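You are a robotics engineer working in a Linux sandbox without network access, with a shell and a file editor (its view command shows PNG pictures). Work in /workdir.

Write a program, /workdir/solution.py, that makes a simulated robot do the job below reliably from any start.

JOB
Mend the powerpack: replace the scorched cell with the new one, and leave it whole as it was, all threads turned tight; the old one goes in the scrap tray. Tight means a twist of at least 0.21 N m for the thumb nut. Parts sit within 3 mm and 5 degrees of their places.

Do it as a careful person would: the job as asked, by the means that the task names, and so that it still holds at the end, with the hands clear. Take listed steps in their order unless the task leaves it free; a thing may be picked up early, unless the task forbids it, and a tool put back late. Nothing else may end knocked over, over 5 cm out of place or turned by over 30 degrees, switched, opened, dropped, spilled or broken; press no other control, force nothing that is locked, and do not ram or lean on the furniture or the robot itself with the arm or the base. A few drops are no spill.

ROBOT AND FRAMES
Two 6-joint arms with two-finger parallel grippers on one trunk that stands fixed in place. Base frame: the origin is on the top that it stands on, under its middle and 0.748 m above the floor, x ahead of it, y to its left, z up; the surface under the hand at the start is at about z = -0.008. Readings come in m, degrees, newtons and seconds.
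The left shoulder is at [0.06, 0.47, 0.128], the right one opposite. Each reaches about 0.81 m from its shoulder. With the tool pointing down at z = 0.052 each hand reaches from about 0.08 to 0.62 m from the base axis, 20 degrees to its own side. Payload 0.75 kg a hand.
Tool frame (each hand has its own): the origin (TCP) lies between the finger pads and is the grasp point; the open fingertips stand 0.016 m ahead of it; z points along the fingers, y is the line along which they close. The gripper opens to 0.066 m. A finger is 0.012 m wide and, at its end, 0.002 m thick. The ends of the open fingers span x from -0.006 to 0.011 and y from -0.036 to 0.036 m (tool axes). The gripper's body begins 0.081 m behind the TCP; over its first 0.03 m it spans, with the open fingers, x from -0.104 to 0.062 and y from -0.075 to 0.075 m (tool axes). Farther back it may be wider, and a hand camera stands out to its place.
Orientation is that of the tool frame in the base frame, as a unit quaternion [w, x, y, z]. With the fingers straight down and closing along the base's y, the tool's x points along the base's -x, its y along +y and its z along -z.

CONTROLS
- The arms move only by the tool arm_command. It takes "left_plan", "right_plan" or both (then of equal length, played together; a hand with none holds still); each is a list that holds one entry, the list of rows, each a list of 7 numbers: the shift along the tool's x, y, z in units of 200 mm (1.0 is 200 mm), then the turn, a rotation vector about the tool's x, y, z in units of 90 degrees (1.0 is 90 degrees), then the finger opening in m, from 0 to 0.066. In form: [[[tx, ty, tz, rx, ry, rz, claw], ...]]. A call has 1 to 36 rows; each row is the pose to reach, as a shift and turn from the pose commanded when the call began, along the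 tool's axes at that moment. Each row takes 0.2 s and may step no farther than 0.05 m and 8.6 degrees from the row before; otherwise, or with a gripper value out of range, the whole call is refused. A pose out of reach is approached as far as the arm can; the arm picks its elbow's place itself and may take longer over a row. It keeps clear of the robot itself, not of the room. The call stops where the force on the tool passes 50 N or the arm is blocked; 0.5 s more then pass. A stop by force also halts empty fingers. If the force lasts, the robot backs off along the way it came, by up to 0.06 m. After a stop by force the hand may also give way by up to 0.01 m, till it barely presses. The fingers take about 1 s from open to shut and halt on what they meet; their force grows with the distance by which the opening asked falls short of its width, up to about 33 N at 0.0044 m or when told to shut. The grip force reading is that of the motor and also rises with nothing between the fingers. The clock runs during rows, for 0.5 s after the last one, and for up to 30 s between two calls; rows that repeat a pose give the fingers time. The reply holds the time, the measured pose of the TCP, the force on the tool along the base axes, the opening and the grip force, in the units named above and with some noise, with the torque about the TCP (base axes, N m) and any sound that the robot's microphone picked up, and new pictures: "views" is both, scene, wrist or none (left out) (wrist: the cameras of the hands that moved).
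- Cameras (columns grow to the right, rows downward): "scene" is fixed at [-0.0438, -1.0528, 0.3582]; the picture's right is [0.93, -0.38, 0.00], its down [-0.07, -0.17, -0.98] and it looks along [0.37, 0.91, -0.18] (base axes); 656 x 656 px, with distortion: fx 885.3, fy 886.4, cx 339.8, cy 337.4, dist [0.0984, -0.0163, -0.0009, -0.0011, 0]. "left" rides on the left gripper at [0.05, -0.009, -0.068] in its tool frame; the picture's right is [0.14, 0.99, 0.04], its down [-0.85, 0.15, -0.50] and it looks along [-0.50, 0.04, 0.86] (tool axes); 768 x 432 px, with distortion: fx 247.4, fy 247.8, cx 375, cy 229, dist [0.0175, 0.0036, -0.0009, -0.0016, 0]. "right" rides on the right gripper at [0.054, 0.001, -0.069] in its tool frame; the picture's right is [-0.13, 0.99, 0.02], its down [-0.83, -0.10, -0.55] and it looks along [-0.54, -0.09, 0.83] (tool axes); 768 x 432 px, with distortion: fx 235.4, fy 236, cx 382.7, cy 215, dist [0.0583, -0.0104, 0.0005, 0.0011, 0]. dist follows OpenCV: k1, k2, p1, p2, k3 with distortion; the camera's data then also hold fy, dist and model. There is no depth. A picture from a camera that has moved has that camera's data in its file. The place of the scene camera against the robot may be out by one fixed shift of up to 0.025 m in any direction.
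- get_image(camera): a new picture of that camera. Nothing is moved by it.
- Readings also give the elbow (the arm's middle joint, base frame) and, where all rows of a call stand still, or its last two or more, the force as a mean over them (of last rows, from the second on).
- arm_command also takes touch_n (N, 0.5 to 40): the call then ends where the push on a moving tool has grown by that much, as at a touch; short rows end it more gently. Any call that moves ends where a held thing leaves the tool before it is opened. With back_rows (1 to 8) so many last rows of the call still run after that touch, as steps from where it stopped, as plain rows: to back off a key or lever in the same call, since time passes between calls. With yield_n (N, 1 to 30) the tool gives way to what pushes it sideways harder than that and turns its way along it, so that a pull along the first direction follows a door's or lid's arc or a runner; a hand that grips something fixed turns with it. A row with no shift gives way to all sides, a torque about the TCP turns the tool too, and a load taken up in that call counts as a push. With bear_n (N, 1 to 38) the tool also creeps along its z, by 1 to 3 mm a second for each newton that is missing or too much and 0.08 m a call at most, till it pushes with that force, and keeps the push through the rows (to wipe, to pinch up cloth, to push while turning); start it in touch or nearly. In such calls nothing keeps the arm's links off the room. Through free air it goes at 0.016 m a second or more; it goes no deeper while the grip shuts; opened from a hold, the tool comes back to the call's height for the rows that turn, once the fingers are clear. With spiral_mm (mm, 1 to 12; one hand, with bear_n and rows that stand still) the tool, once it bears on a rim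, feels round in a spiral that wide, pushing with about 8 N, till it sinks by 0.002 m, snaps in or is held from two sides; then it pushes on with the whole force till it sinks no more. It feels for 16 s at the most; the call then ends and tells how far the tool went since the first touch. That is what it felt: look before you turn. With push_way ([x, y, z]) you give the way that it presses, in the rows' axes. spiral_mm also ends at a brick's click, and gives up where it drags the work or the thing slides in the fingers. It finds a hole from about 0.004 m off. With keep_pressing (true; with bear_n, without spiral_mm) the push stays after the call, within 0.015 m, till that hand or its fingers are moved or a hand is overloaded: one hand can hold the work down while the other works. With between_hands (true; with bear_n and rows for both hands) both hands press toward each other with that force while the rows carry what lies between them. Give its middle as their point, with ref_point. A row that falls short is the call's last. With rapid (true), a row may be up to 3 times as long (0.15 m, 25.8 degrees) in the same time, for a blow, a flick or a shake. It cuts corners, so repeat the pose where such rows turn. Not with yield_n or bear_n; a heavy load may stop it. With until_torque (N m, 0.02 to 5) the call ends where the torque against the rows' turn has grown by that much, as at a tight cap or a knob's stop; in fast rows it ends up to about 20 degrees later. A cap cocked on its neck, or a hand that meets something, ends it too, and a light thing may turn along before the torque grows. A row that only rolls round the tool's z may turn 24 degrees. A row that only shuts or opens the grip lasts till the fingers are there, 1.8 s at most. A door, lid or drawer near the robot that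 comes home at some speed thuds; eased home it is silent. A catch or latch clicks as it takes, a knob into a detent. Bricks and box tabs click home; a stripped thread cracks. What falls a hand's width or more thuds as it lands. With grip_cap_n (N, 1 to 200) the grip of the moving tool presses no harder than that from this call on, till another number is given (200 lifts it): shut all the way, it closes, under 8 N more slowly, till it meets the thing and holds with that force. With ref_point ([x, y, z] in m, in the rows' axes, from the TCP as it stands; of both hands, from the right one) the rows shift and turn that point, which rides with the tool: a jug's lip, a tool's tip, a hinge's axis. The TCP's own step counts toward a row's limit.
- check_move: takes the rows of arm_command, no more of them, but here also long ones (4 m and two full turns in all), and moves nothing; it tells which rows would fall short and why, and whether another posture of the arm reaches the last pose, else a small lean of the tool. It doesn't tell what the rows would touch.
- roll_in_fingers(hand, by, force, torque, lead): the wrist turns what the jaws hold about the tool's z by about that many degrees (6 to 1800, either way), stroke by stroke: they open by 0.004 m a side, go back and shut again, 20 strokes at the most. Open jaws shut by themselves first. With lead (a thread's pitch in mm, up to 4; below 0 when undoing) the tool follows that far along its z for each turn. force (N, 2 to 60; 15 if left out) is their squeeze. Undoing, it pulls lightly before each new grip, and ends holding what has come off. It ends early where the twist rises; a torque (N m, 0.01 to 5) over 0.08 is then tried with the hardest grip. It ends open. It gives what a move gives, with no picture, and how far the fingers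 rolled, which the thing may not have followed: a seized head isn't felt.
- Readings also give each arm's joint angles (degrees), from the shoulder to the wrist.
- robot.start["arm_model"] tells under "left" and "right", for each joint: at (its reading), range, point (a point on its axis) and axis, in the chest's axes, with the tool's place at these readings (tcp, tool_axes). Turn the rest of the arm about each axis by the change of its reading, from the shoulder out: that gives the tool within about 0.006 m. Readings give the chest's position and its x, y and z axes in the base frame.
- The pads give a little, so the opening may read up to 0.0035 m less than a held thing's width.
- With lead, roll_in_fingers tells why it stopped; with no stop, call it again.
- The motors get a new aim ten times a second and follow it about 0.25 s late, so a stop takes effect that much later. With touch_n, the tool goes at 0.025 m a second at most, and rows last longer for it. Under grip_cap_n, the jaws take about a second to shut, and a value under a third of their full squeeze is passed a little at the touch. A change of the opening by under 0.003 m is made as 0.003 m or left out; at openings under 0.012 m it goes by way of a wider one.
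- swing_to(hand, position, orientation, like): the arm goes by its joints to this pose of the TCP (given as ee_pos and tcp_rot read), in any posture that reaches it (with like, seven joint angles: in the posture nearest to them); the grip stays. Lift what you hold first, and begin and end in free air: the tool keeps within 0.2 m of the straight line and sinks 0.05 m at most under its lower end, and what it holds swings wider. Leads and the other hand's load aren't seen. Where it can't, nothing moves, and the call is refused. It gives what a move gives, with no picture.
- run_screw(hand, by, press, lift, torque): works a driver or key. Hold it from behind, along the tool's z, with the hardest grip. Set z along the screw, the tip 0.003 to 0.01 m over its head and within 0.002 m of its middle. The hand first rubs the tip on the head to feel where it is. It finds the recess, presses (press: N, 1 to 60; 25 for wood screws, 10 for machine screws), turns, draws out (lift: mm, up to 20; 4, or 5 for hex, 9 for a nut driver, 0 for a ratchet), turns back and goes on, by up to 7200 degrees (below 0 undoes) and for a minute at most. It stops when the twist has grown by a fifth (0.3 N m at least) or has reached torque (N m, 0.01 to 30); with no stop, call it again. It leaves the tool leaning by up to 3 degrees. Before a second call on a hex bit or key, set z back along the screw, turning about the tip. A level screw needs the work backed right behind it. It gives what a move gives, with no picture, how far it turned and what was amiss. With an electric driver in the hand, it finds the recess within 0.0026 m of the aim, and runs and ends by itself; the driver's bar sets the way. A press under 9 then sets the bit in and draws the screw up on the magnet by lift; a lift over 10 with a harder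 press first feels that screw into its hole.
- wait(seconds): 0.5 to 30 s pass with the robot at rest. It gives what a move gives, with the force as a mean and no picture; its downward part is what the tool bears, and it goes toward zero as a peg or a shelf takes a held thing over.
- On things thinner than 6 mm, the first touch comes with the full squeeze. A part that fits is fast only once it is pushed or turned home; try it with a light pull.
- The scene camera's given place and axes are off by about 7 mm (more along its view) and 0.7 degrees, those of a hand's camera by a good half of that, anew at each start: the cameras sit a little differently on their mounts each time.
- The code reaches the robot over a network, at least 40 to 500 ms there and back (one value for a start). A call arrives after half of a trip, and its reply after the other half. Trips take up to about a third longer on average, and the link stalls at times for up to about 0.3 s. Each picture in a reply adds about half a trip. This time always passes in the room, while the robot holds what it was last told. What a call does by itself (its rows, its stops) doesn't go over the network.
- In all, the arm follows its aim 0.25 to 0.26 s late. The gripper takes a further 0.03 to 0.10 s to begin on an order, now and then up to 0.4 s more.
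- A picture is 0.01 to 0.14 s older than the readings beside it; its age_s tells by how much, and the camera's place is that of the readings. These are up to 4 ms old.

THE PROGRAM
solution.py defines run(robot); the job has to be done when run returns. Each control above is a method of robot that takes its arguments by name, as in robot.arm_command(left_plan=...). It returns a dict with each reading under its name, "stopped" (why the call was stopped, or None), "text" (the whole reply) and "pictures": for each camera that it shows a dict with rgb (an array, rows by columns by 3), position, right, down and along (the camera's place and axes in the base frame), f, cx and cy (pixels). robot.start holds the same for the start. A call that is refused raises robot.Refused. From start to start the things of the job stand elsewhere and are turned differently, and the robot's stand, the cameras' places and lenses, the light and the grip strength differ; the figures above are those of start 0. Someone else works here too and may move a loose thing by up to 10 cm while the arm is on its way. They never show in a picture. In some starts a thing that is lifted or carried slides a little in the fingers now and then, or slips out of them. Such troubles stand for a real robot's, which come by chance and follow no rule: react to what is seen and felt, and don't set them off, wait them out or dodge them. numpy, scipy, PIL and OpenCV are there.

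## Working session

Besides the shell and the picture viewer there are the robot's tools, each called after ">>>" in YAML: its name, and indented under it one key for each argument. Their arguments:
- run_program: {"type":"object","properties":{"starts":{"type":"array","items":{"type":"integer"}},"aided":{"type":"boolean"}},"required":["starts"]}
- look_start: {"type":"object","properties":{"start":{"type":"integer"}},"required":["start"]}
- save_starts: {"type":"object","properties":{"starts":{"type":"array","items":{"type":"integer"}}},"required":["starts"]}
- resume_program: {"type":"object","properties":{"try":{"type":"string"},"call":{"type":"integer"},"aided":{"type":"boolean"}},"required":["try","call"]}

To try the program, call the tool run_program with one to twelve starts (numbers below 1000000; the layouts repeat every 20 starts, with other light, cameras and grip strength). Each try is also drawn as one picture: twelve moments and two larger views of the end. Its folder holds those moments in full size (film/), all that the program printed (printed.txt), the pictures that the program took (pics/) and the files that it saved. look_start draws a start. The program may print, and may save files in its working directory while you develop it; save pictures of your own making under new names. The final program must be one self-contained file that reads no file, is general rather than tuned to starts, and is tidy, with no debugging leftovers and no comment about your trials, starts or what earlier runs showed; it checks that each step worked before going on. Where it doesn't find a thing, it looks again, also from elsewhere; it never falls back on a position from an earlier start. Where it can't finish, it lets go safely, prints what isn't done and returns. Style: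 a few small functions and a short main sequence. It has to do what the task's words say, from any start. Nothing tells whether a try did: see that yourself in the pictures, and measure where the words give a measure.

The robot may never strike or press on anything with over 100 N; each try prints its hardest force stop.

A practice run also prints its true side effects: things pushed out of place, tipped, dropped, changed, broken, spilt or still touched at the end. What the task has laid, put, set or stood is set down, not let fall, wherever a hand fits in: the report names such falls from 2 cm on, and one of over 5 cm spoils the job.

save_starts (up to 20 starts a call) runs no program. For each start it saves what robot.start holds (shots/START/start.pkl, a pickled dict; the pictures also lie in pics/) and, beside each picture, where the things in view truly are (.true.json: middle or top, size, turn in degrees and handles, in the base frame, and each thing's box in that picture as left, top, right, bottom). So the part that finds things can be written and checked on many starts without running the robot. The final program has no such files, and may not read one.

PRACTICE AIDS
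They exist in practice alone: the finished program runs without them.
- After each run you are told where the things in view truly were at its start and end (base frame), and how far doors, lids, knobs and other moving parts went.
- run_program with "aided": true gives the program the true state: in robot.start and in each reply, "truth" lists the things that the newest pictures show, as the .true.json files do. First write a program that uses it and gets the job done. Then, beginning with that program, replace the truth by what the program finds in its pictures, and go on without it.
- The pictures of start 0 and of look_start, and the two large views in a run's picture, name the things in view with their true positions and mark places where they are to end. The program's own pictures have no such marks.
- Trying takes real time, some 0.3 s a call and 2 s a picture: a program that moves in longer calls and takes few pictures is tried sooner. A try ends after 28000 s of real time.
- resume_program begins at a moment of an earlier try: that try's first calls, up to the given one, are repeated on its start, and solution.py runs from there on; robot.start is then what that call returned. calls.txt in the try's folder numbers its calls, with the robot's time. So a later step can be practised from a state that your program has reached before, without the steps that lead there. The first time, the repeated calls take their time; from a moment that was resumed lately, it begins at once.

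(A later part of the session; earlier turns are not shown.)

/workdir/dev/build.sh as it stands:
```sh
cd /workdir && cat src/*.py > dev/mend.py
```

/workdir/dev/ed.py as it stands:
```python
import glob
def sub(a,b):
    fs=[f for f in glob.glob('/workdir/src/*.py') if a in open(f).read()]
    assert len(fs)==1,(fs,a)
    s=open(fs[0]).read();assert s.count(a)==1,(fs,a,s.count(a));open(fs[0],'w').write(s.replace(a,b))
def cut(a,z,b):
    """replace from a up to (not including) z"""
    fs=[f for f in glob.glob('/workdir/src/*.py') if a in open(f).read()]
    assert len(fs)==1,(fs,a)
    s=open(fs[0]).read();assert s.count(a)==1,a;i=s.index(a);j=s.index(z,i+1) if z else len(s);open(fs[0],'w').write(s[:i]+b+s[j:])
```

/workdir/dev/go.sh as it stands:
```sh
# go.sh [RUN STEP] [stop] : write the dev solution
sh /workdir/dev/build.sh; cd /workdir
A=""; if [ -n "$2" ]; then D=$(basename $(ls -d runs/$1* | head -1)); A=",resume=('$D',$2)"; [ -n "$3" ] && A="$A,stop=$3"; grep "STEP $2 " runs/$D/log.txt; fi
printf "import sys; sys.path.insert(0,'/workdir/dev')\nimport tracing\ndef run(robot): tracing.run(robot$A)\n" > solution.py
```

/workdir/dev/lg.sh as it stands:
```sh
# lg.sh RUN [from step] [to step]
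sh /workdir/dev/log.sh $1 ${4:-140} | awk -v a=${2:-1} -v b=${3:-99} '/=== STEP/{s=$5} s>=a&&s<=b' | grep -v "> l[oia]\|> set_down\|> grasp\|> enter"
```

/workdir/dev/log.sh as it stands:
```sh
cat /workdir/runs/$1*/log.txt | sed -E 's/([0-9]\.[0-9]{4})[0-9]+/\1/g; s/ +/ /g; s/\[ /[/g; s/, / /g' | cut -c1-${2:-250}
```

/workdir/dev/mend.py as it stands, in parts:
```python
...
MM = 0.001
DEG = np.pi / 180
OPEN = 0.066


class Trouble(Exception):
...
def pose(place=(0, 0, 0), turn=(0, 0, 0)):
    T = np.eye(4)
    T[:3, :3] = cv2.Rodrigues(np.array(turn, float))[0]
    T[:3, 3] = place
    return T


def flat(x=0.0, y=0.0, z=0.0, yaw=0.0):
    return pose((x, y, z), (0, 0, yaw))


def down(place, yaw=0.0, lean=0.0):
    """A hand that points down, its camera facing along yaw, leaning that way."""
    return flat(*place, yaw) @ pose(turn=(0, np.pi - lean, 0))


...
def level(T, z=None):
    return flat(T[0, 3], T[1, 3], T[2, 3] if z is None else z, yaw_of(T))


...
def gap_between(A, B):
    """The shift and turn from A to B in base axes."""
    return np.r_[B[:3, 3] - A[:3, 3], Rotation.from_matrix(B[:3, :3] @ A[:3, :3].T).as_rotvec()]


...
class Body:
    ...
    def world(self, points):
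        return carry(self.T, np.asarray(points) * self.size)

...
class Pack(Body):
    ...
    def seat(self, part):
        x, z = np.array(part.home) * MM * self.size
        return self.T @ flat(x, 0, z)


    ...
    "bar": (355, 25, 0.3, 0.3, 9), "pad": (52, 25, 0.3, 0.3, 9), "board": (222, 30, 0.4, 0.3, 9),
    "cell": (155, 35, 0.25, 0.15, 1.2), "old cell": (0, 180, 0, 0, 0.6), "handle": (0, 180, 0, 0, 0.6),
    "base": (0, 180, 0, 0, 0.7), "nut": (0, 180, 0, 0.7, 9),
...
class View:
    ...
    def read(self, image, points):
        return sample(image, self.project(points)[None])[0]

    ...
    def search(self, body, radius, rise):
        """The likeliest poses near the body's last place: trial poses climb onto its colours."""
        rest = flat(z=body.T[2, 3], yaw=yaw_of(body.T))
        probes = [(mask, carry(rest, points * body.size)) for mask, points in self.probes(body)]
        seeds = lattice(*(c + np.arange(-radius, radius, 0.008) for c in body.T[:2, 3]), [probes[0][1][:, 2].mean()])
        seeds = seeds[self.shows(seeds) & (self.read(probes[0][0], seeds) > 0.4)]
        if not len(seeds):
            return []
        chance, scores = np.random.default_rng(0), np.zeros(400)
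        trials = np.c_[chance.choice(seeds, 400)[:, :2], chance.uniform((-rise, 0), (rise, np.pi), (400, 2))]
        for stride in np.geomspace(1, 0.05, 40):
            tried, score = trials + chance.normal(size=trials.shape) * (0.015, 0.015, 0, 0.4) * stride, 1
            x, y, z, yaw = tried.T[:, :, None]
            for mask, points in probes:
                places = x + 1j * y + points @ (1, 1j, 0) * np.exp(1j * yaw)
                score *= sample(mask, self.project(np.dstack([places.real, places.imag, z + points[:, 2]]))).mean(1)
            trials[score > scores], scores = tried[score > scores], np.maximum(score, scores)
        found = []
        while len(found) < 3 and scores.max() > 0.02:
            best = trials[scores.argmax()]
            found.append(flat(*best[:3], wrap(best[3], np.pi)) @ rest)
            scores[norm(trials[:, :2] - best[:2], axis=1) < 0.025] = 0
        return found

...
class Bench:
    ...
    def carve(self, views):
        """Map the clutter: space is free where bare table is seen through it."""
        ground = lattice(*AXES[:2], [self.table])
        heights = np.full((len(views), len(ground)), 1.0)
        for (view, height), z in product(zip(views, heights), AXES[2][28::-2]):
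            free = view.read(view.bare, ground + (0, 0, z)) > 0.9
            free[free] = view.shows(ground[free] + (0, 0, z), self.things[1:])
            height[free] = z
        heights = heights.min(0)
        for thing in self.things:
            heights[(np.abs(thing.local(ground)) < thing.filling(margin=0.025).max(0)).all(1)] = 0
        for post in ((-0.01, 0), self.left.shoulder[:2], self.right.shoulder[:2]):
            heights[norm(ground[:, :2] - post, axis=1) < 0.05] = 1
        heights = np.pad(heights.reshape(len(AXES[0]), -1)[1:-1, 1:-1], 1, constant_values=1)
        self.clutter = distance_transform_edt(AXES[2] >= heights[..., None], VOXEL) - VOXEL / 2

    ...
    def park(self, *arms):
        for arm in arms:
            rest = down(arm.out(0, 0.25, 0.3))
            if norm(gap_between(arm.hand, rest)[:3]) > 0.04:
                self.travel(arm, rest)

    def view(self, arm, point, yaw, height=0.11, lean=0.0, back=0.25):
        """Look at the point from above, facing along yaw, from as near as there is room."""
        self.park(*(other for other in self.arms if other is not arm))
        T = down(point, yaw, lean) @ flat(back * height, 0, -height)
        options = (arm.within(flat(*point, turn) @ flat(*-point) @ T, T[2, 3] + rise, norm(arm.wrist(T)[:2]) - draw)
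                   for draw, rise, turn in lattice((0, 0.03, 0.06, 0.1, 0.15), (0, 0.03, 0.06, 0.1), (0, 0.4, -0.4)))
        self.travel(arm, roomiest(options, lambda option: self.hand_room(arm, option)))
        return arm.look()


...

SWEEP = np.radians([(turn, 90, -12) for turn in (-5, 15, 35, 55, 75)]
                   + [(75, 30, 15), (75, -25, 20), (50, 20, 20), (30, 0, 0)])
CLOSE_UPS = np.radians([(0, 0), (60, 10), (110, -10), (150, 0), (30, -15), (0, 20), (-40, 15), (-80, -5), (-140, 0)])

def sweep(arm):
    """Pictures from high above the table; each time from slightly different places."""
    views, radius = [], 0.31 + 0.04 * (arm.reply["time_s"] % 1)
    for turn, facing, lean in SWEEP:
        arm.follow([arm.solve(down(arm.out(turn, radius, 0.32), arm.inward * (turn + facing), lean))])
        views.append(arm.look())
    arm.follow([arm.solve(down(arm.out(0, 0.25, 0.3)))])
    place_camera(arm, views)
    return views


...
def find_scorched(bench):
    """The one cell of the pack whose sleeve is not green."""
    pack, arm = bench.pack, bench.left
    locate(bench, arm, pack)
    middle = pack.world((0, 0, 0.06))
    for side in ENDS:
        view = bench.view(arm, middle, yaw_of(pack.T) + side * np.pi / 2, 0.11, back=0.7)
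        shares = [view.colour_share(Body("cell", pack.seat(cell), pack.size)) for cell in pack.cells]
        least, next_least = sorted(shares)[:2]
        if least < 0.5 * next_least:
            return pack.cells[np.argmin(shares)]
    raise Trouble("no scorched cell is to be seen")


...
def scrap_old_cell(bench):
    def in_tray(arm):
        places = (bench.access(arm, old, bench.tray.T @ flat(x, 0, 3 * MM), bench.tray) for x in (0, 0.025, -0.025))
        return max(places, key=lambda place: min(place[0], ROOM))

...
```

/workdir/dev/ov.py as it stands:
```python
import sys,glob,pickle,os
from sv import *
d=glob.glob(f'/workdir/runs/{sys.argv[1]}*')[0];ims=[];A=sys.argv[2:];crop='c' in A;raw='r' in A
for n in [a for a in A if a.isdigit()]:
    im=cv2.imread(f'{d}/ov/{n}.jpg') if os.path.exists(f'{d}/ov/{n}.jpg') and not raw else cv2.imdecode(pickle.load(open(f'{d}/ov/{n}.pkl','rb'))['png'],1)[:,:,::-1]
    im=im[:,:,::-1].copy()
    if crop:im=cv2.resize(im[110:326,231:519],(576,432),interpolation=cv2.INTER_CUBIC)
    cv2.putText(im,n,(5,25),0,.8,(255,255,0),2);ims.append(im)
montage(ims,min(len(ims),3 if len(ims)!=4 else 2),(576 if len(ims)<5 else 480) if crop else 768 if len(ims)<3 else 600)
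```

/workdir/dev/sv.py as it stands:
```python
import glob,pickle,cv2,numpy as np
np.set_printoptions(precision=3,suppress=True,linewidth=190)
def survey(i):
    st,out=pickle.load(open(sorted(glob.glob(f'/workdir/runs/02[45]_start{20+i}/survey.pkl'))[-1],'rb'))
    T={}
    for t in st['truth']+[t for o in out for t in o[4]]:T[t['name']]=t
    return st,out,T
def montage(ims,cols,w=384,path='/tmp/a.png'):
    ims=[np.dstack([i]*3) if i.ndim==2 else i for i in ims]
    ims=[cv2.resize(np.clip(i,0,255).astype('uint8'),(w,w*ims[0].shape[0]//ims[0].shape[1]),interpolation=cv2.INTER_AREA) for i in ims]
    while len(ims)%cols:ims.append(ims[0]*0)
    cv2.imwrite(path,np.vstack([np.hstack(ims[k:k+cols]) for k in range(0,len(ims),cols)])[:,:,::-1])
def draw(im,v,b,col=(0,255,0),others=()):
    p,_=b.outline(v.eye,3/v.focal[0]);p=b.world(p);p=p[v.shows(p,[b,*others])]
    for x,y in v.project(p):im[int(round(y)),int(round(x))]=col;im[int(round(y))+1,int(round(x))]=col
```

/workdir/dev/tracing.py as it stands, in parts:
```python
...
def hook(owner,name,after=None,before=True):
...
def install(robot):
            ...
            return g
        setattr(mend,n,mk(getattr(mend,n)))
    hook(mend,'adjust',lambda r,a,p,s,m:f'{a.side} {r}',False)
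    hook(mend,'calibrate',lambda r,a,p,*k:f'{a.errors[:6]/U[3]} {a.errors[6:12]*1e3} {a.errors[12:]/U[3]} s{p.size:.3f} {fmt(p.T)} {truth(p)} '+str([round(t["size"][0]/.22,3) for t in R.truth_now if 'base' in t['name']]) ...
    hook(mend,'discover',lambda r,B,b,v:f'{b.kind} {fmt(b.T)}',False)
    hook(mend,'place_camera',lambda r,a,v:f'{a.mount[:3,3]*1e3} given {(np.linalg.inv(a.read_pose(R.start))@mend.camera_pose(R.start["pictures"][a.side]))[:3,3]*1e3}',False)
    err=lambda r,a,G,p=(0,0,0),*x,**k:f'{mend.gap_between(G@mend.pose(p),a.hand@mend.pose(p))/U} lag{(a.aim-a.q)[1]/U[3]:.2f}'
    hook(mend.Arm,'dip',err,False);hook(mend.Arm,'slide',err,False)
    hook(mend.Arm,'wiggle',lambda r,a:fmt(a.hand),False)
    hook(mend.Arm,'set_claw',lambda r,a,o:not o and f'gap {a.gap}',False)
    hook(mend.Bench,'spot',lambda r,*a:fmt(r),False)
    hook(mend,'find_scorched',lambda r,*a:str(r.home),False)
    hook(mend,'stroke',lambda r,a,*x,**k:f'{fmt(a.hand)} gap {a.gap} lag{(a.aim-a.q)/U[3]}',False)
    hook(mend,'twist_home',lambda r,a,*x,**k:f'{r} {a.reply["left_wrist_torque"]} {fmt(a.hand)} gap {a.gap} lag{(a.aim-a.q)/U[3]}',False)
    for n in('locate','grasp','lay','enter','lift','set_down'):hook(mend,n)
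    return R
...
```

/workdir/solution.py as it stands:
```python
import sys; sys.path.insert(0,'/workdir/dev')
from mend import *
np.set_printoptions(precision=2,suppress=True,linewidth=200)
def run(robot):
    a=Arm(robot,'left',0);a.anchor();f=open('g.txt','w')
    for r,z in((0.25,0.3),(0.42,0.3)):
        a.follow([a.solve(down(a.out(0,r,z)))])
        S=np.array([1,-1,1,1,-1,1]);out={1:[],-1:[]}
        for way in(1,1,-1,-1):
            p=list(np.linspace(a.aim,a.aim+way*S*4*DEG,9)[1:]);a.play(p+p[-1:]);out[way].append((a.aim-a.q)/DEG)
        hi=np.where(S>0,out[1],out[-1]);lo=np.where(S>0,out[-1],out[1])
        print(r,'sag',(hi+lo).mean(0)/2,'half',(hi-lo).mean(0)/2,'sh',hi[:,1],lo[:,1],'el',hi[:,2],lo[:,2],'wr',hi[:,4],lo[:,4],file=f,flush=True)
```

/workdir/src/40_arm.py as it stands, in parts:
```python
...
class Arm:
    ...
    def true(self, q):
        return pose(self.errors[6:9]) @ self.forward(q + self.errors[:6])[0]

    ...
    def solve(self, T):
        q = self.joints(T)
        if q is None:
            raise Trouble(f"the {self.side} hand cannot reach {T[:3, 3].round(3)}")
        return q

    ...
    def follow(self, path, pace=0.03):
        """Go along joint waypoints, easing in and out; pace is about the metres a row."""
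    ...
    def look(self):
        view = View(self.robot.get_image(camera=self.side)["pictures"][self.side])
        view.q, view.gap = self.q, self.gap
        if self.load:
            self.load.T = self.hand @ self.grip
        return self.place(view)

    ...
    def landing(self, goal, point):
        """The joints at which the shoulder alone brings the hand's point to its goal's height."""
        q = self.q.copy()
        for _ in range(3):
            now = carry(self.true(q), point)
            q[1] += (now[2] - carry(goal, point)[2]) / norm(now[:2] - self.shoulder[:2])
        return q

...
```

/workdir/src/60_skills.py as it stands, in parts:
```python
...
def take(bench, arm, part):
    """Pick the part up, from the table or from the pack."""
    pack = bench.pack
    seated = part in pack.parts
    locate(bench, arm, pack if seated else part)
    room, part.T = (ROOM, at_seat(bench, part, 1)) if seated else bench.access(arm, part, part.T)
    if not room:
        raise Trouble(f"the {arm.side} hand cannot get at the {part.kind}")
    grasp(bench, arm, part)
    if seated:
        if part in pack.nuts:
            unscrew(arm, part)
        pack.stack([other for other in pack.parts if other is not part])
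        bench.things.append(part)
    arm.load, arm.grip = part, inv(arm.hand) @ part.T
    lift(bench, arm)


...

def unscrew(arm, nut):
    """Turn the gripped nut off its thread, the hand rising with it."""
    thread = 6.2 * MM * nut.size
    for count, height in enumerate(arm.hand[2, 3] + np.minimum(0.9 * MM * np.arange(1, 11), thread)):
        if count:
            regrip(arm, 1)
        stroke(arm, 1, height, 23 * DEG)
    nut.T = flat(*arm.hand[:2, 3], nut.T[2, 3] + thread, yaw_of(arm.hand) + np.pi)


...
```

```bash
cd /workdir/dev; python - <<'E'
from sv import *
for i in range(0,20,2):
    st,out,T=survey(i)
    print(i,round(T['powerpack base']['size'][0]/.22,3),T['scrap tray']['size'],T['scrap tray']['foot_top_z'],T['pack scrap'].get('size'),T['cell']['size'],T['mug']['size'],T['leaflet']['size'])
E
python ov.py 030 69 71 64 65
```

```text
0 1.0 [0.14, 0.095, 0.029] [-0.008, 0.021] [0.134, 0.089] [0.018, 0.018, 0.065] [0.116, 0.078, 0.095] [0.402, 0.184, 0.254]
2 1.018 [0.137, 0.093, 0.029] [-0.007, 0.022] [0.131, 0.088] [0.018, 0.018, 0.066] [0.116, 0.078, 0.095] [0.42, 0.193, 0.265]
4 0.982 [0.13, 0.098, 0.029] [-0.007, 0.022] [0.124, 0.092] [0.018, 0.018, 0.064] [0.116, 0.078, 0.095] [0.392, 0.18, 0.248]
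6 1.005 [0.137, 0.093, 0.03] [-0.003, 0.027] [0.131, 0.088] [0.018, 0.018, 0.065] [0.116, 0.078, 0.095] [0.398, 0.183, 0.252]
8 1.068 [0.133, 0.098, 0.028] [-0.006, 0.022] [0.128, 0.092] [0.019, 0.019, 0.07] [0.116, 0.078, 0.095] [0.394, 0.181, 0.249]
10 1.077 [0.135, 0.094, 0.03] [-0.003, 0.026] [0.129, 0.089] [0.019, 0.019, 0.07] [0.116, 0.078, 0.095] [0.405, 0.185, 0.256]
12 1.059 [0.132, 0.095, 0.029] [-0.01, 0.02] [0.127, 0.089] [0.019, 0.019, 0.069] [0.116, 0.078, 0.095] [0.39, 0.179, 0.247]
14 0.991 [0.138, 0.097, 0.028] [-0.004, 0.024] [0.132, 0.091] [0.018, 0.018, 0.064] [0.116, 0.078, 0.095] [0.407, 0.187, 0.257]
16 1.014 [0.14, 0.093, 0.028] [-0.008, 0.02] [0.134, 0.087] [0.018, 0.018, 0.066] [0.116, 0.078, 0.095] [0.4, 0.184, 0.253]
18 0.986 [0.139, 0.098, 0.029] [-0.002, 0.027] [0.133, 0.092] [0.018, 0.018, 0.064] [0.116, 0.078, 0.095] [0.43, 0.197, 0.272]
```

View /tmp/a.png

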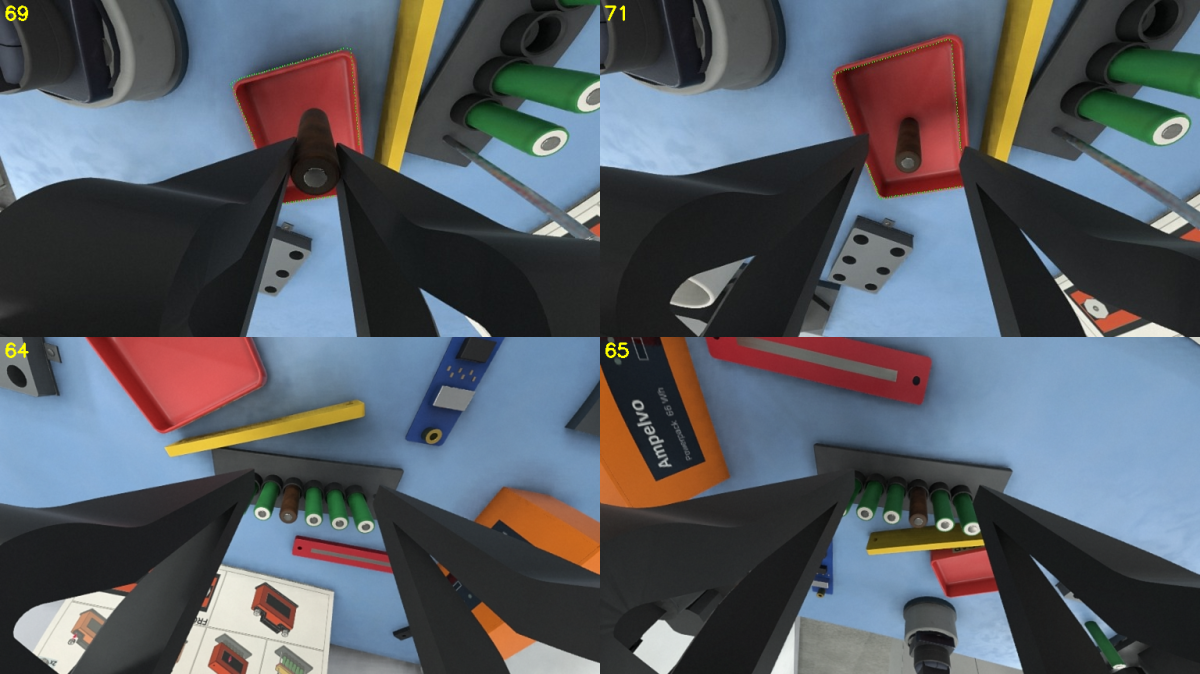

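```bash
cd /workdir/dev; python - <<'E'
from ed import *
sub('''"old cell": (0, 180, 0, 0, 0.6)''','''"old cell": (20, 40, 0.12, 0, 0.8)''')
cut('''        for post in ((-0.01, 0), self.left''','''        heights = np.pad(heights''','''        for arm in self.arms:
            offsets = ground[:, :2] - arm.shoulder[:2]
            heights[(np.abs(offsets) < 0.13).all(1)] = 0.025
            heights[norm(offsets, axis=1) < 0.08] = 0.09
        for post in ((-0.01, 0), self.left.shoulder[:2], self.right.shoulder[:2]):
            heights[norm(ground[:, :2] - post, axis=1) < 0.05] = 1
''')
cut("SWEEP = np.radians(","CLOSE_UPS",'''SWEEP = np.array([(0.32, turn, 90, -12) for turn in (-5, 15, 35, 55, 75)]
                 + [(0.22, 90, 90, 0), (0.32, 75, 30, 15), (0.32, 75, -25, 20), (0.32, 50, 20, 20), (0.32, 30, 0, 0)])
''')
cut('''    views, radius = [], 0.31''','''        views.append(arm.look())''','''    views = []
    for radius, turn, facing, lean in SWEEP * (CHANCE.uniform(0.97, 1.08), DEG, DEG, DEG):
        arm.follow([arm.solve(down(arm.out(turn, radius, 0.32), arm.inward * (turn + facing), lean))])
''')
sub("OPEN = 0.066\n","OPEN = 0.066\nCHANCE = np.random.default_rng(0)\n")
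sub("        chance, scores = np.random.default_rng(0), np.zeros(400)\n","        scores = np.zeros(400)\n")
sub("np.c_[chance.choice(seeds, 400)[:, :2], chance.uniform(","np.c_[CHANCE.choice(seeds, 400)[:, :2], CHANCE.uniform(")
sub("trials + chance.normal(","trials + CHANCE.normal(")
sub('''        self.park(*(other for other in self.arms if other is not arm))
''','''        self.park(*(other for other in self.arms if other is not arm))
        arm.claw = 0 if arm.load else OPEN
''')
sub('''    for _ in range(3):
        last, top = body.T, body.world(''','''    for _ in range(3):
        body.T = level(body.T, bench.table)
        last, top = body.T, body.world(''')
sub("side * np.pi / 2, 0.11, back=0.7)","side * np.pi / 2)")
sub("def view(self, arm, point, yaw, height=0.11, lean=0.0, back=0.25):","def view(self, arm, point, yaw, height=0.11, lean=0.0):")
sub("flat(back * height, 0, -height)","flat(height / 4, 0, -height)")
sub("bench.tray.T @ flat(x, 0, 3 * MM)","level(bench.tray.T, bench.table + 3 * MM) @ flat(x)")
sub('''def unscrew(arm, nut):
    """Turn the gripped nut off its thread, the hand rising with it."""
    thread = 6.2 * MM * nut.size
''','''def unscrew(arm, nut, seat):
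    """Turn the gripped nut off its thread, the hand rising with it."""
    thread = 6.2 * MM * nut.size - np.clip(nut.T[2, 3] - seat[2, 3] - 2 * MM, 0, 3 * MM)
''')
sub("unscrew(arm, part)","unscrew(arm, part, pack.seat(part))")
E
python - <<'E'
import re
s=open('/workdir/dev/tracing.py').read()
s=s.replace("    hook(mend.Arm,'wiggle'","""    def st(r,a,G,p=(0,0,0),*x,**k):return str(mend.gap_between(G@mend.pose(p),a.true(a.landing(G,p))@mend.pose(p))/U)
    hook(mend.Arm,'settle',st,False)
    hook(mend.Arm,'wiggle'""")
open('/workdir/dev/tracing.py','w').write(s)
E
sh go.sh
```

```text
(no output)
```

>>> run_program:
  starts: [3]
  aided: true

```text
start 3: the program ran to its end; ended at 1285 s after 457 calls; force stops 0; side effects: none; picture: runs/032_start3/film.png
truly, at the start (base frame, m): powerpack base middle [0.294, 0.137, 0.058], turned -103.0 degrees; cell middle [0.22, -0.336, 0.024], turned 164.0 degrees; pack hood middle [0.294, 0.137, 0.052], turned -103.0 degrees; carrying handle middle [0.294, 0.137, 0.121], turned -103.0 degrees; thumb nut middle [0.314, 0.227, 0.121], turned -103.0 degrees; thumb nut middle [0.273, 0.048, 0.121], turned -126.0 degrees; pack scrap top [0.322, -0.155, -0.006], turned 146.0 degrees; leaflet middle [0.521, 0.004, 0.123], turned -84.0 degrees
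truly, at the end (base frame, m): powerpack base middle [0.293, 0.138, 0.058], turned -103.0 degrees; cell middle [0.308, 0.201, 0.034], turned -103.0 degrees; cell middle [0.302, 0.176, 0.034], turned -103.0 degrees; cell middle [0.296, 0.15, 0.034], turned -103.0 degrees; cell middle [0.29, 0.125, 0.034], turned 69.0 degrees; cell middle [0.284, 0.1, 0.034], turned -103.0 degrees; cell middle [0.278, 0.074, 0.034], turned -103.0 degrees; contact bar middle [0.083, 0.024, -0.006], turned -84.0 degrees; spacer pad middle [0.112, 0.157, -0.005], turned 1.0 degrees; charging board middle [0.131, 0.23, -0.003], turned 1.0 degrees; pack hood middle [0.367, 0.387, 0.042], turned 1.0 degrees; scorched cell middle [0.323, -0.152, 0.028], turned -70.0 degrees; pack scrap top [0.322, -0.155, -0.006], turned 146.0 degrees; scrap tray middle [0.322, -0.155, 0.005], turned 146.0 degrees
fit new cell: the cell does not come to rest where it should
fit new cell: the cell does not come to rest where it should
fit new cell: the cell does not come to rest where it should
put on bar: the fingers missed the bar
put on bar: the left hand cannot get at the bar
put on bar: the left hand cannot get at the bar
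put on bar: the left hand cannot get at the bar
put on bar: the left hand cannot get at the bar
Not done: put on bar, put on pad, put on board, put on hood, put on handle, put on nut, put on nut, put pack back, clear hands
```

```bash
cd /workdir; sh dev/lg.sh 032 0 99 130 | grep -v "stroke\|adjust\|set_claw" | cut -c1-130
```

```text
[0 p0] === STEP 0 survey t0 cpu0
[25 p10] place_camera [52.5 4.3 -72.8] given [50.6 3.1 -68.4]
[46 p20] place_camera [46.2 -2.2 -68.2] given [49.4 -1.9 -67.4]
[46 p20] calibrate [-0. 0.1 0.2 2.1 1.9 4.2] [0. 0. 0.8 -0.6 -0.2 0. ] [0.1 0. -0. ] s1.043 [282.8 131.7 -10.1 0. 0. 76.5] err[-11
[46 p20] calibrate [-0. 0.4 -0.1 2.2 1.9 4.2] [-0. 0. 0.9 -0.5 -0.2 0. ] [0.1 0. -0. ] s1.047 [283.2 130.2 -11.5 0. 0. 76.5] err[-
[64 p29] calibrate [0. 0.3 0.2 2.1 2. 4.2] [0. -0. 0.8 -0.3 -0. 0.2] [0.2 -0.1 -0. ] s1.041 [282.2 132.3 -10.3 0. 0. 76.4] err[-11
[64 p29] calibrate [0.5 -0.7 0.4 0.5 -2.5 0.6] [-11.4 -9.6 0.1 0.5 0.1 -0. ] [-0.2 0. 0. ] s1.041 [282.2 132.3 -10.3 0. 0. 76.4] e
[64 p29] calibrate [-0.1 -0.1 -0.1 0.5 -2.7 0.5] [-20.9 -11.2 0.1 0.3 0. -0. ] [-0. -0. 0.] s1.041 [282.2 132.3 -10.3 0. 0. 76.4] 
[64 p29] discover tray [302.7 -165.1 -10.3 0. 0. -34.6]
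[64 p29] discover cell [200.1 -350.6 -10.3 0. 0. -26.2]
[64 p29] === STEP 1 bring_pack_into_reach t144 cpu40
[66 p30] match pack 0.75 c0.66 d [0.5 -0.3 0. -0.2 -0.2 0. ] err[-12.2 -5.1 -0.2] tilt0
[66 p30] === STEP 2 take_off nut t175 cpu41
[66 p30] spot [360. 515. -10.3 0. 0. 0. ]
[68 p31] match pack 0.75 c0.66 d [0. -0.6 -0.1 -0.2 -0.1 0. ] err[-12.2 -4.6 -0.3] tilt0
[70 p32] match nut 0.66 c1.00 d [0.7 -0. 2.6 0. -0.2 13.9] err[-12.8 -4.2 1. ] tilt0
[76 p32] settle [-0.1 -0.2 -0. -0.2 -0.2 -0.2]
[78 p32] dip [0.2 -0.2 -1.5 -0.1 -0.2 -0.4] lag-0.24
[99 p32] slide [0.2 0.5 -0.5 0.2 0.1 0. ] lag-2.23
[100 p33] match nut 0.62 c1.00 d [2.2 -0.1 -1.8 -0.3 -1.1 -0.5] err[-13.1 -3.2 0.3] tilt1
[103 p34] match nut 0.58 c1.00 d [0.6 0.1 -0.7 -0.2 -0.9 -0.3] err[-4.2 -5. 1.8] tilt6
[105 p34] dip [-0.2 0.3 -0.5 0.1 0.3 -0.3] lag0.88
[106 p34] === STEP 3 take_off nut t315 cpu43
[106 p34] spot [300. 515. -10.3 0. 0. 0. ]
[109 p35] match pack 0.73 c0.59 d [0.1 -1.7 -0.1 -0.2 -0. -0.5] err[-12.3 -4.2 -0.4] tilt0
[111 p36] match nut 0.69 c1.00 d [0.2 0.1 1.2 -0. -0.2 17.2] err[-10.7 -4.5 0.6] tilt0
[114 p36] settle [-0.2 -0.4 -0. -0. -0.3 -0.1]
[116 p36] dip [0.2 0.3 -0.8 0. -0.1 -0.1] lag0.03
[137 p36] slide [-0.3 0.5 1.5 -0.1 -0. 0. ] lag-1.58
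[138 p37] match nut 0.56 c1.00 d [1.8 0. -0.8 -0.1 -2. 0.3] err[-10.9 -3.4 0.2] tilt1
[140 p38] match nut 0.57 c1.00 d [0.4 0.1 -0.4 -0.1 -0.7 -0.2] err[-4.6 -3.3 2.4] tilt8
[142 p38] dip [-0.5 -0.9 -0.8 -0.3 0.6 0.1] lag0.89
[143 p38] === STEP 4 take_off handle t453 cpu46
[143 p38] spot [360. 455. -10.3 0. 0. 0. ]
[145 p39] match pack 0.84 c0.88 d [0.5 -0.7 -0.1 -0.2 -0.1 0.1] err[-12.5 -5.6 -0.4] tilt0
[147 p40] match handle 0.76 c0.90 d [-0.3 -0.3 -0. -0.1 -0.5 -0. ] err[-12.2 -5.2 0. ] tilt0
[150 p40] settle [0. 0.3 -0. -0.1 -0.1 -0.1]
[152 p40] dip [-0. 0.3 -0.9 -0.1 0.1 0.1] lag-0.28
[154 p40] slide [-0.3 0.6 0.3 0.1 0. -0.2] lag-2.04
[155 p41] match handle 0.62 c0.87 d [-1.8 -1.1 2.7 0.2 1.3 0.2] err[-12. -2.3 2.5] tilt0
[157 p42] match handle 0.53 c0.87 d [0.4 -0. -3.6 0.3 0.1 0.1] err[-6.8 -6.4 19.3] tilt9
[159 p42] dip [-1.2 -0.2 2.9 -0. -0.1 0. ] lag1.60
[160 p42] === STEP 5 take_off hood t498 cpu48
[160 p42] spot [360. 380. -10.3 0. 0. 0. ]
[162 p43] match pack 0.91 c1.00 d [0.7 0.1 -0.2 0. -0.1 -0. ] err[-12. -6.3 -0.4] tilt0
[164 p44] match hood 0.94 c0.48 d [0.6 -0.1 0.2 0. -0.1 -0. ] err[-12.3 -6.7 -0.8] tilt0
[167 p44] settle [-0.4 0.1 0. -0.3 0.1 0.2]
[170 p44] dip [-0.1 0.5 -1. -0.1 0.1 0.1] lag-0.11
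[172 p44] slide [0.4 0.5 0.1 0. 0. 0.2] lag-1.40
[173 p45] match hood 0.86 c1.00 d [-1.1 -1.3 0.5 -0.7 -0.1 -0.2] err[-11.9 -4.5 0.2] tilt0
[175 p46] match hood 0.92 c1.00 d [1. 0.7 -2.6 0.4 0.5 0.3] err[-1.7 -7. 13.5] tilt7
[177 p46] dip [-0.3 1.6 -0.3 0. 0.3 0.2] lag1.03
[178 p46] === STEP 6 take_off board t548 cpu50
[178 p46] spot [120. 230. -10.3 0. 0. 0. ]
[180 p47] match pack 0.72 c0.58 d [-0.8 -0.4 0. -0.3 -0. -0.1] err[-12.3 -5.3 -0.3] tilt0
[182 p48] match board 0.80 c0.72 d [0.4 -0.5 -0.3 -0.2 -0.2 0.1] err[-12.3 -5.6 -0.8] tilt0
[185 p48] settle [0.2 -0.2 0. -0.2 -0.4 0.1]
[187 p48] dip [0.5 0.5 -0.7 -0. -0.3 0.1] lag-0.29
[189 p48] slide [0.1 0.3 1.6 0. 0. -0.1] lag-2.02
[190 p49] match board 0.74 c0.50 d [0.1 0.2 -0.2 -0.1 -0.3 -0.1] err[-12. -5.4 -0.1] tilt0
[192 p50] match board 0.71 c0.52 d [-0. 0.1 -0.1 -0.1 0. -0.1] err[-10.8 -4.2 6.3] tilt9
[194 p50] dip [-0.3 -2.2 3.7 -1. -0.2 0.1] lag2.05
[195 p50] === STEP 7 take_off pad t594 cpu53
[195 p50] spot [100. 155. -10.3 0. 0. 0. ]
[197 p51] match pack 0.94 c1.00 d [-1.1 -0.6 1.3 -0.3 0.2 0. ] err[-12. -4.2 1. ] tilt0
[199 p52] match pad 0.92 c1.00 d [1.5 -0.5 -1. 0. 0.3 0. ] err[-12.3 -6. -0.6] tilt0
[201 p52] settle [-0.1 0.3 0. -0.1 0.1 0.2]
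[203 p52] dip [-0.1 0.6 -1. -0. 0.1 0.2] lag-0.28
[205 p52] slide [0.3 0.4 2.4 -0.2 -0.2 -0.1] lag-1.84
[206 p53] match pad 0.84 c1.00 d [0.2 -0.1 -0.5 -0.1 -0.1 0. ] err[-12. -5.9 -0.5] tilt0
[208 p54] match pad 0.83 c1.00 d [-0.9 -0. 0.6 -0.1 -0.2 -0. ] err[-12.4 -4.3 5.3] tilt7
[210 p54] dip [-0.8 -1.2 1.5 -0.4 0. -0.1] lag1.18
[211 p54] === STEP 8 take_off bar t638 cpu56
[211 p54] spot [140. 5. -10.3 0. 0. -90. ]
[213 p55] match pack 0.93 c1.00 d [-0. -0.9 1.1 -0.2 0.4 0. ] err[-12.3 -4.5 0.8] tilt0
[215 p56] match bar 0.90 c1.00 d [0.5 -0.2 -0.2 0.1 0.4 0. ] err[-12.3 -5.8 0.7] tilt0
[217 p56] settle [-0.1 0.3 0. -0.2 -0.3 0. ]
[219 p56] dip [0. 0.1 -0.1 -0.5 -0.2 0. ] lag0.02
[221 p56] slide [-0.9 0.8 -0.6 -0.1 0. -0.1] lag-1.87
[222 p57] match bar 0.87 c1.00 d [0.4 0.2 -0.9 -0.1 -0.1 -0. ] err[-12.2 -5.6 0. ] tilt0
[224 p58] match bar 0.88 c1.00 d [-0.7 0. 0.2 -0. -0. -0. ] err[-14.3 -4. 9. ] tilt5
[226 p58] dip [-0.1 0.4 0.9 -0.2 -0.1 0.1] lag0.97
[227 p58] === STEP 9 scrap_old_cell t679 cpu60
[229 p59] match pack 0.56 c0.81 d [-0.6 -0.3 0.6 -0.2 0.1 -0. ] err[-12.2 -4.8 0.3] tilt0
[231 p60] find_scorched (np.float64(12.5) 10)
[231 p60] spot [200. -40. -10.3 0. 0. -40. ]
[233 p61] match pack 0.55 c0.83 d [-0. -0.4 0.5 -0.2 0.1 -0. ] err[-12.2 -5. 0.2] tilt0
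[235 p62] match old cell 0.52 c0.75 d [0.1 -0.6 -0.5 0.3 0. -1.8] err[-12.7 -4.8 -0.9] tilt0
[237 p62] settle [-0.4 0.2 0. -0. -0.2 0.2]
[239 p62] dip [-0.4 0.4 0.2 -0.1 -0.3 0.1] lag0.14
[241 p62] slide [-1. 1.9 0.3 0.1 0.2 -0.1] lag-1.80
[242 p63] match old cell 0.63 c0.87 d [1.5 0.1 -1. 1. -0.6 0.2] err[-11.4 -6.2 -1.2] tilt1
[244 p64] match old cell 0.71 c0.89 d [-0.5 0.2 0.4 0.2 0.2 0.1] err[-13.8 -7.3 -0.3] tilt4
[246 p64] dip [-0.2 -1.7 -0.7 -0.4 -0.1 0.2] lag0.47
[250 p65] match old cell 0.75 c0.92 d [3.3 0.2 -1.4 0.1 0.2 -3. ] err[-11.5 -7.1 -1.7] tilt0
[252 p66] match old cell 0.58 c1.00 d [-1.7 -0. 2.7 0.1 0. -2.2] err[-11.8 -9. 0.9] tilt0
[254 p66] settle [0.1 -0.1 -0. 0.1 0.3 -0. ]
[256 p66] dip [-0.8 0.1 -0.2 -0. 0.3 0.2] lag-0.37
[259 p67] match old cell 0.75 c1.00 d [0.1 0.5 0.8 0.1 1.1 -0.4] err[-10.9 -6. 2.9] tilt5
[261 p68] match tray 0.60 c0.49 d [5.7 7.9 -2.5 0. 0. 0.9] err[-10.1 -6.8 -2.8] tilt0
[263 p69] match old cell 0.76 c1.00 d [-0. 0.1 -0. 0.1 -0. -0.4] err[-7.7 -6.2 3.2] tilt7
[265 p69] dip [1.6 1.2 2.6 0.5 -0.4 0. ] lag1.22
[268 p70] match tray 0.65 c0.57 d [1.1 0.1 -5.2 0.1 0.1 0. ] err[-9.1 -7.3 -5.5] tilt0
[268 p70] === STEP 10 fit_new_cell t786 cpu68
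[270 p71] match cell 0.54 c0.67 d [4.9 9.8 -0.7 0.1 -0.3 -33.1] err[-11.2 -8. -1. ] tilt0
[272 p72] match cell 0.47 c0.67 d [0.4 0.5 1.7 -0.3 0. -3.4] err[-12.1 -7.7 0.7] tilt0
[274 p72] settle [0.1 0.2 -0. -0.2 -0.6 0. ]
[276 p72] dip [0. -0.4 -1.5 -0.4 -0. 0.3] lag-0.25
[279 p73] match cell 0.67 c0.95 d [-1.2 -0.5 -1. -0.9 3.3 -0.1] err[-3.8 -6.6 2.1] tilt12
[279 p73] spot [200. -40. -10.3 0. 0. 80. ]
[281 p74] match cell 0.78 c0.97 d [0.1 0.2 -0.5 -0.5 0.7 -0.1] err[-8.9 -3.3 1.8] tilt8
[283 p74] dip [0.4 0.4 0.8 0.4 0. -0.2] lag1.02
[287 p75] match pack 0.56 c0.80 d [0.1 -0.7 0.8 -0.2 0.1 0. ] err[-12.6 -5.2 0.5] tilt0
[289 p76] match cell 0.50 c0.69 d [1.3 3.2 -3.4 -0.1 0.3 78.8] err[-13.5 -4.2 -3.7] tilt0
[291 p77] match cell 0.48 c0.67 d [1.7 0.1 -3.7 0.1 0.3 -4.1] err[-12.5 -5.1 -7.4] tilt0
[295 p77] settle [0.1 -0.1 0. -0.5 -0.3 -0. ]
[297 p77] dip [-0.5 0.6 -1.3 -0.4 -0.3 0.1] lag-0.17
[300 p78] match cell 0.56 c0.68 d [-0.5 0. 1.6 -0.2 2.6 0.4] err[-11.5 -8.7 -4.5] tilt6
[302 p79] match cell 0.65 c0.67 d [0.3 0.5 -1.3 0.4 1.1 -0.3] err[-12.4 -9.2 -7.2] tilt3
[302 p79] match pack 0.64 c0.75 d [-0.6 -0. 1. -0.4 -0.2 -0. ] err[-12.1 -4.9 1.5] tilt0
[305 p79] settle [0.3 -0.1 -0. -0.1 -0.1 -0.1]
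[306 p79] slide [-1.4 0.3 -0.8 0.2 0. -0.3] lag-0.14
[309 p79] settle [0.4 0.4 0. -0.1 -0.3 -0.2]
[310 p79] dip [-1.1 2.5 -9.1 0.9 0.3 -0.1] lag-0.22
[311 p80] match cell 0.57 c0.32 d [-0.6 -0.4 -0.1 -0.3 0.6 -0.1] err[-13.7 -8.2 -7. ] tilt3
[312 p80] slide [-0.8 0.6 0.4 0.3 0. -0.1] lag-1.77
[313 p80] dip [-1.6 -0.5 7. -0.2 0.2 0. ] lag2.13
[313 p80] TROUBLE in set_down the cell does not come to rest where it should
[314 p80] slide [1.3 1.6 2.4 -0.1 -0.3 0.2] lag-1.81
[315 p81] match cell 0.59 c0.67 d [1.2 0.3 0.5 0.4 0.1 0.1] err[-12.5 -10.8 -7.5] tilt2
[315 p81] spot [420. 515. -10.3 0. 0. 0. ]
[317 p82] match cell 0.65 c0.67 d [-2.4 -0. 0.5 -0. 1.7 0.1] err[1.8 -4.7 -5.7] tilt9
[319 p82] dip [-3.1 -0.1 -7. -0.1 1. 0.1] lag0.25
[320 p82] dip [-3.3 0.1 -3.1 -0.3 1.1 -0.1] lag0.56
[323 p83] match pack 0.53 c0.75 d [0.8 -0.8 1.1 -0.1 0.1 0.1] err[-12.2 -5.4 0.8] tilt0
[325 p84] match cell 0.50 c0.67 d [-2.3 0.4 -2.4 0.3 -0.2 -13.1] err[-6.8 -4.9 -2.7] tilt0
[327 p85] match cell 0.49 c0.67 d [0.6 0.2 0.8 0.4 0. 4.7] err[-6.5 -4.9 -1.9] tilt0
[328 p85] settle [-0.5 0.2 0. -0.1 -0.1 0.1]
[330 p85] dip [-0.9 -0.4 -0.2 -0.1 0. 0.1] lag-0.20
[333 p86] match cell 0.68 c0.67 d [0.8 -0. -2.7 -0.1 1.8 -0.1] err[-1.1 -4.7 -3.2] tilt6
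[336 p87] match cell 0.70 c0.67 d [0.1 0.7 -0.2 0.5 0. 0.2] err[-11.8 -8.3 -4.3] tilt2
[336 p87] match pack 0.66 c0.78 d [-0.1 -0.4 0.7 -0.2 -0.2 0. ] err[-12.4 -5.4 1.5] tilt0
[337 p87] settle [0.1 0.5 -0. 0.8 -0.1 0.1]
[338 p87] slide [-0.6 0.4 -0. 0. -0.2 0.2] lag0.03
[343 p87] settle [0.4 0.4 0. -0.4 -0. -0.2]
[344 p87] dip [-0.1 1.7 -6.6 0.4 0.3 0. ] lag0.09
[345 p88] match cell 0.43 c0.33 d [-0.8 -0.1 -0.1 -0.2 1.6 0.3] err[-13. -7.2 -4.6] tilt2
[346 p88] slide [-0.4 1.7 3.3 -0.1 -0.4 -0. ] lag-1.20
[347 p88] dip [-0.8 -1.6 8.4 -0.6 0.1 -0.1] lag2.01
[347 p88] TROUBLE in set_down the cell does not come to rest where it should
[348 p88] slide [0. 1.8 1.7 0.2 -0.1 -0.1] lag-1.92
[349 p89] match cell 0.58 c0.71 d [0.1 -0.7 -0.1 -0.3 1.9 0.1] err[-12.5 -10. -6.9] tilt1
[349 p89] spot [420. 515. -10.3 0. 0. 0. ]
[351 p90] match cell 0.68 c0.72 d [-3.4 0.1 0.8 -0. 2.4 0.3] err[-0.6 -4.3 -4.5] tilt7
[353 p90] dip [-1.5 0.1 -6. -0.3 0.8 -0.3] lag0.46
[356 p91] match pack 0.54 c0.75 d [-0.1 -0.6 0.9 -0.1 0.1 -0.1] err[-12.3 -4.8 0.6] tilt0
[358 p92] match cell 0.49 c0.67 d [-2.3 0.3 -1.8 0.4 -0.3 -19.1] err[-6.7 -4.9 -2.1] tilt0
[360 p93] match cell 0.55 c0.67 d [0.9 0.2 -0.4 0.3 0.1 -7.9] err[-6.2 -5. -2.5] tilt0
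[366 p93] settle [0.3 -0.1 0. -0.3 -0. -0.2]
[368 p93] dip [0.4 1. -0.6 -0.2 -0.1 -0.4] lag-0.21
[371 p94] match cell 0.67 c0.67 d [0.4 1.2 -1.7 -1. 2. 0. ] err[-1.8 -6.1 -3.3] tilt6
[373 p95] match cell 0.72 c0.67 d [-0.2 0.7 0.1 0.6 0.1 0.2] err[-11.6 -7. -3.4] tilt2
[373 p95] match pack 0.70 c0.71 d [0. -0.5 0.4 -0.2 -0.2 0. ] err[-12.6 -5. 1. ] tilt0
[375 p95] settle [0.1 0.1 0. -0.1 -0.1 -0.1]
[376 p95] slide [-0.3 0.1 0.8 0.3 0.1 0. ] lag-0.26
[382 p95] settle [0.4 -0.1 0. -0.2 0.1 -0.1]
[383 p95] dip [-0.7 1.4 -6.3 0.5 0.6 -0. ] lag0.18
[384 p96] match cell 0.43 c0.36 d [-0.7 0.2 -0.1 0.1 1.6 -0. ] err[-12.5 -6.3 -3.8] tilt2
[385 p96] slide [-0.5 0.5 3.8 -0.1 -0. -0.1] lag-1.43
[386 p96] dip [-0.7 -3.5 7.4 -0.5 0.2 0.3] lag1.84
[386 p96] TROUBLE in set_down the cell does not come to rest where it should
[387 p96] slide [1. 2.2 2.9 0.1 -0. 0.1] lag-1.89
[388 p97] match cell 0.47 c0.71 d [0.7 -0.7 0.4 -0.3 2.8 0.3] err[-12.9 -9.5 -6.2] tilt3
[388 p97] spot [420. 515. -10.3 0. 0. 0. ]
[390 p98] match cell 0.67 c0.74 d [-4.7 0.1 1.2 -0. 3.3 0.2] err[-0.8 -4.3 -4.7] tilt6
[392 p98] dip [-1.8 0.3 -5.4 -0.2 0.6 -0. ] lag0.44
[393 p98] dip [-2. 0.1 -1.7 -0.2 1. -0. ] lag0.70
[396 p99] match pack 0.55 c0.78 d [-0.1 0. 1.1 -0.1 0.2 0. ] err[-12. -4.6 0.8] tilt0
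[398 p100] match cell 0.52 c0.67 d [-2.7 0.5 -1. 0.2 -0.2 -9.9] err[-7.7 -4.7 -1.3] tilt0
[400 p101] match cell 0.54 c0.55 d [0.8 -0.2 -1.1 0.3 0.2 5.7] err[-7.2 -5.2 -2.4] tilt0
[407 p101] settle [0.2 -0. 0. -0.1 -0.3 -0.2]
[409 p101] dip [0.2 0.9 -0.2 0.1 -0.4 -0. ] lag-0.19
[412 p102] match cell 0.72 c0.67 d [0.5 0.8 -1.7 -0.7 1.9 0.3] err[-1.9 -5.5 -2.6] tilt6
[415 p103] match cell 0.67 c0.67 d [-0. 0.7 -0.2 0.6 0.1 0.1] err[-11.3 -7.9 -3.4] tilt2
[415 p103] match pack 0.67 c0.71 d [0.2 -0.6 0.9 -0.3 -0.1 -0. ] err[-12.4 -5.1 1.7] tilt0
[418 p103] settle [0.2 -0.5 -0. -0.6 -0.2 0. ]
[419 p103] slide [-0.7 2. 0.9 0.1 -0. 0.1] lag0.26
[422 p103] settle [-0.4 0.4 0. -0.1 0. -0.1]
[423 p103] dip [-1.8 2.2 -7.3 0.7 0.5 -0.1] lag0.15
[424 p104] match cell 0.43 c0.31 d [-1.6 0.2 -0.9 0.2 1.6 0.1] err[-12.2 -5.9 -4.8] tilt1
[425 p104] slide [-1.4 0.3 1.6 0.1 -0.2 -0. ] lag-1.49
[426 p104] dip [0.2 1.9 -2.3 0.9 0.5 -0.2] lag0.81
[427 p104] === STEP 11 put_on bar t1215 cpu82
[429 p105] match pack 0.53 c0.83 d [-0.5 -0.5 0.5 -0.1 0.2 -0. ] err[-12.2 -4.4 0.2] tilt0
[431 p106] match bar 0.95 c1.00 d [-0.2 -0. 2.1 0. 0.3 -0. ] err[-14.1 -3.4 1.8] tilt0
[433 p107] match bar 0.93 c1.00 d [-0.4 -0.1 -0.4 -0. 0.1 0. ] err[-14.2 -3.1 1.4] tilt0
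[435 p107] settle [-0.2 0.1 0. -0.2 -0.1 0.2]
[437 p107] dip [-0.9 1. -1.5 -0. 0.1 -0.1] lag0.04
[438 p107] TROUBLE in grasp the fingers missed the bar
[441 p108] match pack 0.54 c0.83 d [-0.4 -0.2 0.3 -0.2 0.1 -0. ] err[-12.1 -4.5 0. ] tilt0
[443 p109] match bar 0.92 c1.00 d [-15. -70.9 0.9 -0.3 0.1 4.9] err[-14.2 -3.3 0.6] tilt0
[445 p110] match bar 0.87 c1.00 d [-0.1 0.5 2.5 -0. 0. 0. ] err[-13.7 -3.1 2.2] tilt0
[447 p111] match pack 0.54 c0.83 d [0.4 -0.4 0.6 -0.3 0. 0. ] err[-12.3 -5.1 0.3] tilt0
[449 p112] match bar 0.87 c1.00 d [-0.3 0. 2.5 -0. 0.1 0. ] err[-13.7 -2.8 2.2] tilt0
[451 p113] match pack 0.52 c0.78 d [-0.2 -0.6 0.7 -0.2 0.1 -0. ] err[-12.3 -5. 0.4] tilt0
[453 p114] match bar 0.87 c1.00 d [0.7 0. 2.3 -0. -0. 0.1] err[-13.6 -3.5 2.1] tilt0
[455 p115] match pack 0.55 c0.83 d [-0.4 -0.4 0.5 -0.2 0.1 -0. ] err[-12.3 -4.8 0.2] tilt0
[457 p116] match bar 0.86 c1.00 d [-0.4 -0.1 2.5 -0. 0. -0.1] err[-13.7 -3.1 2.2] tilt0
[457 p116] END t1284 cpu89
```

```bash
cd /workdir/dev; python ov.py 032 76 77 78 79 80 104 c
```

```text
(no output)
```

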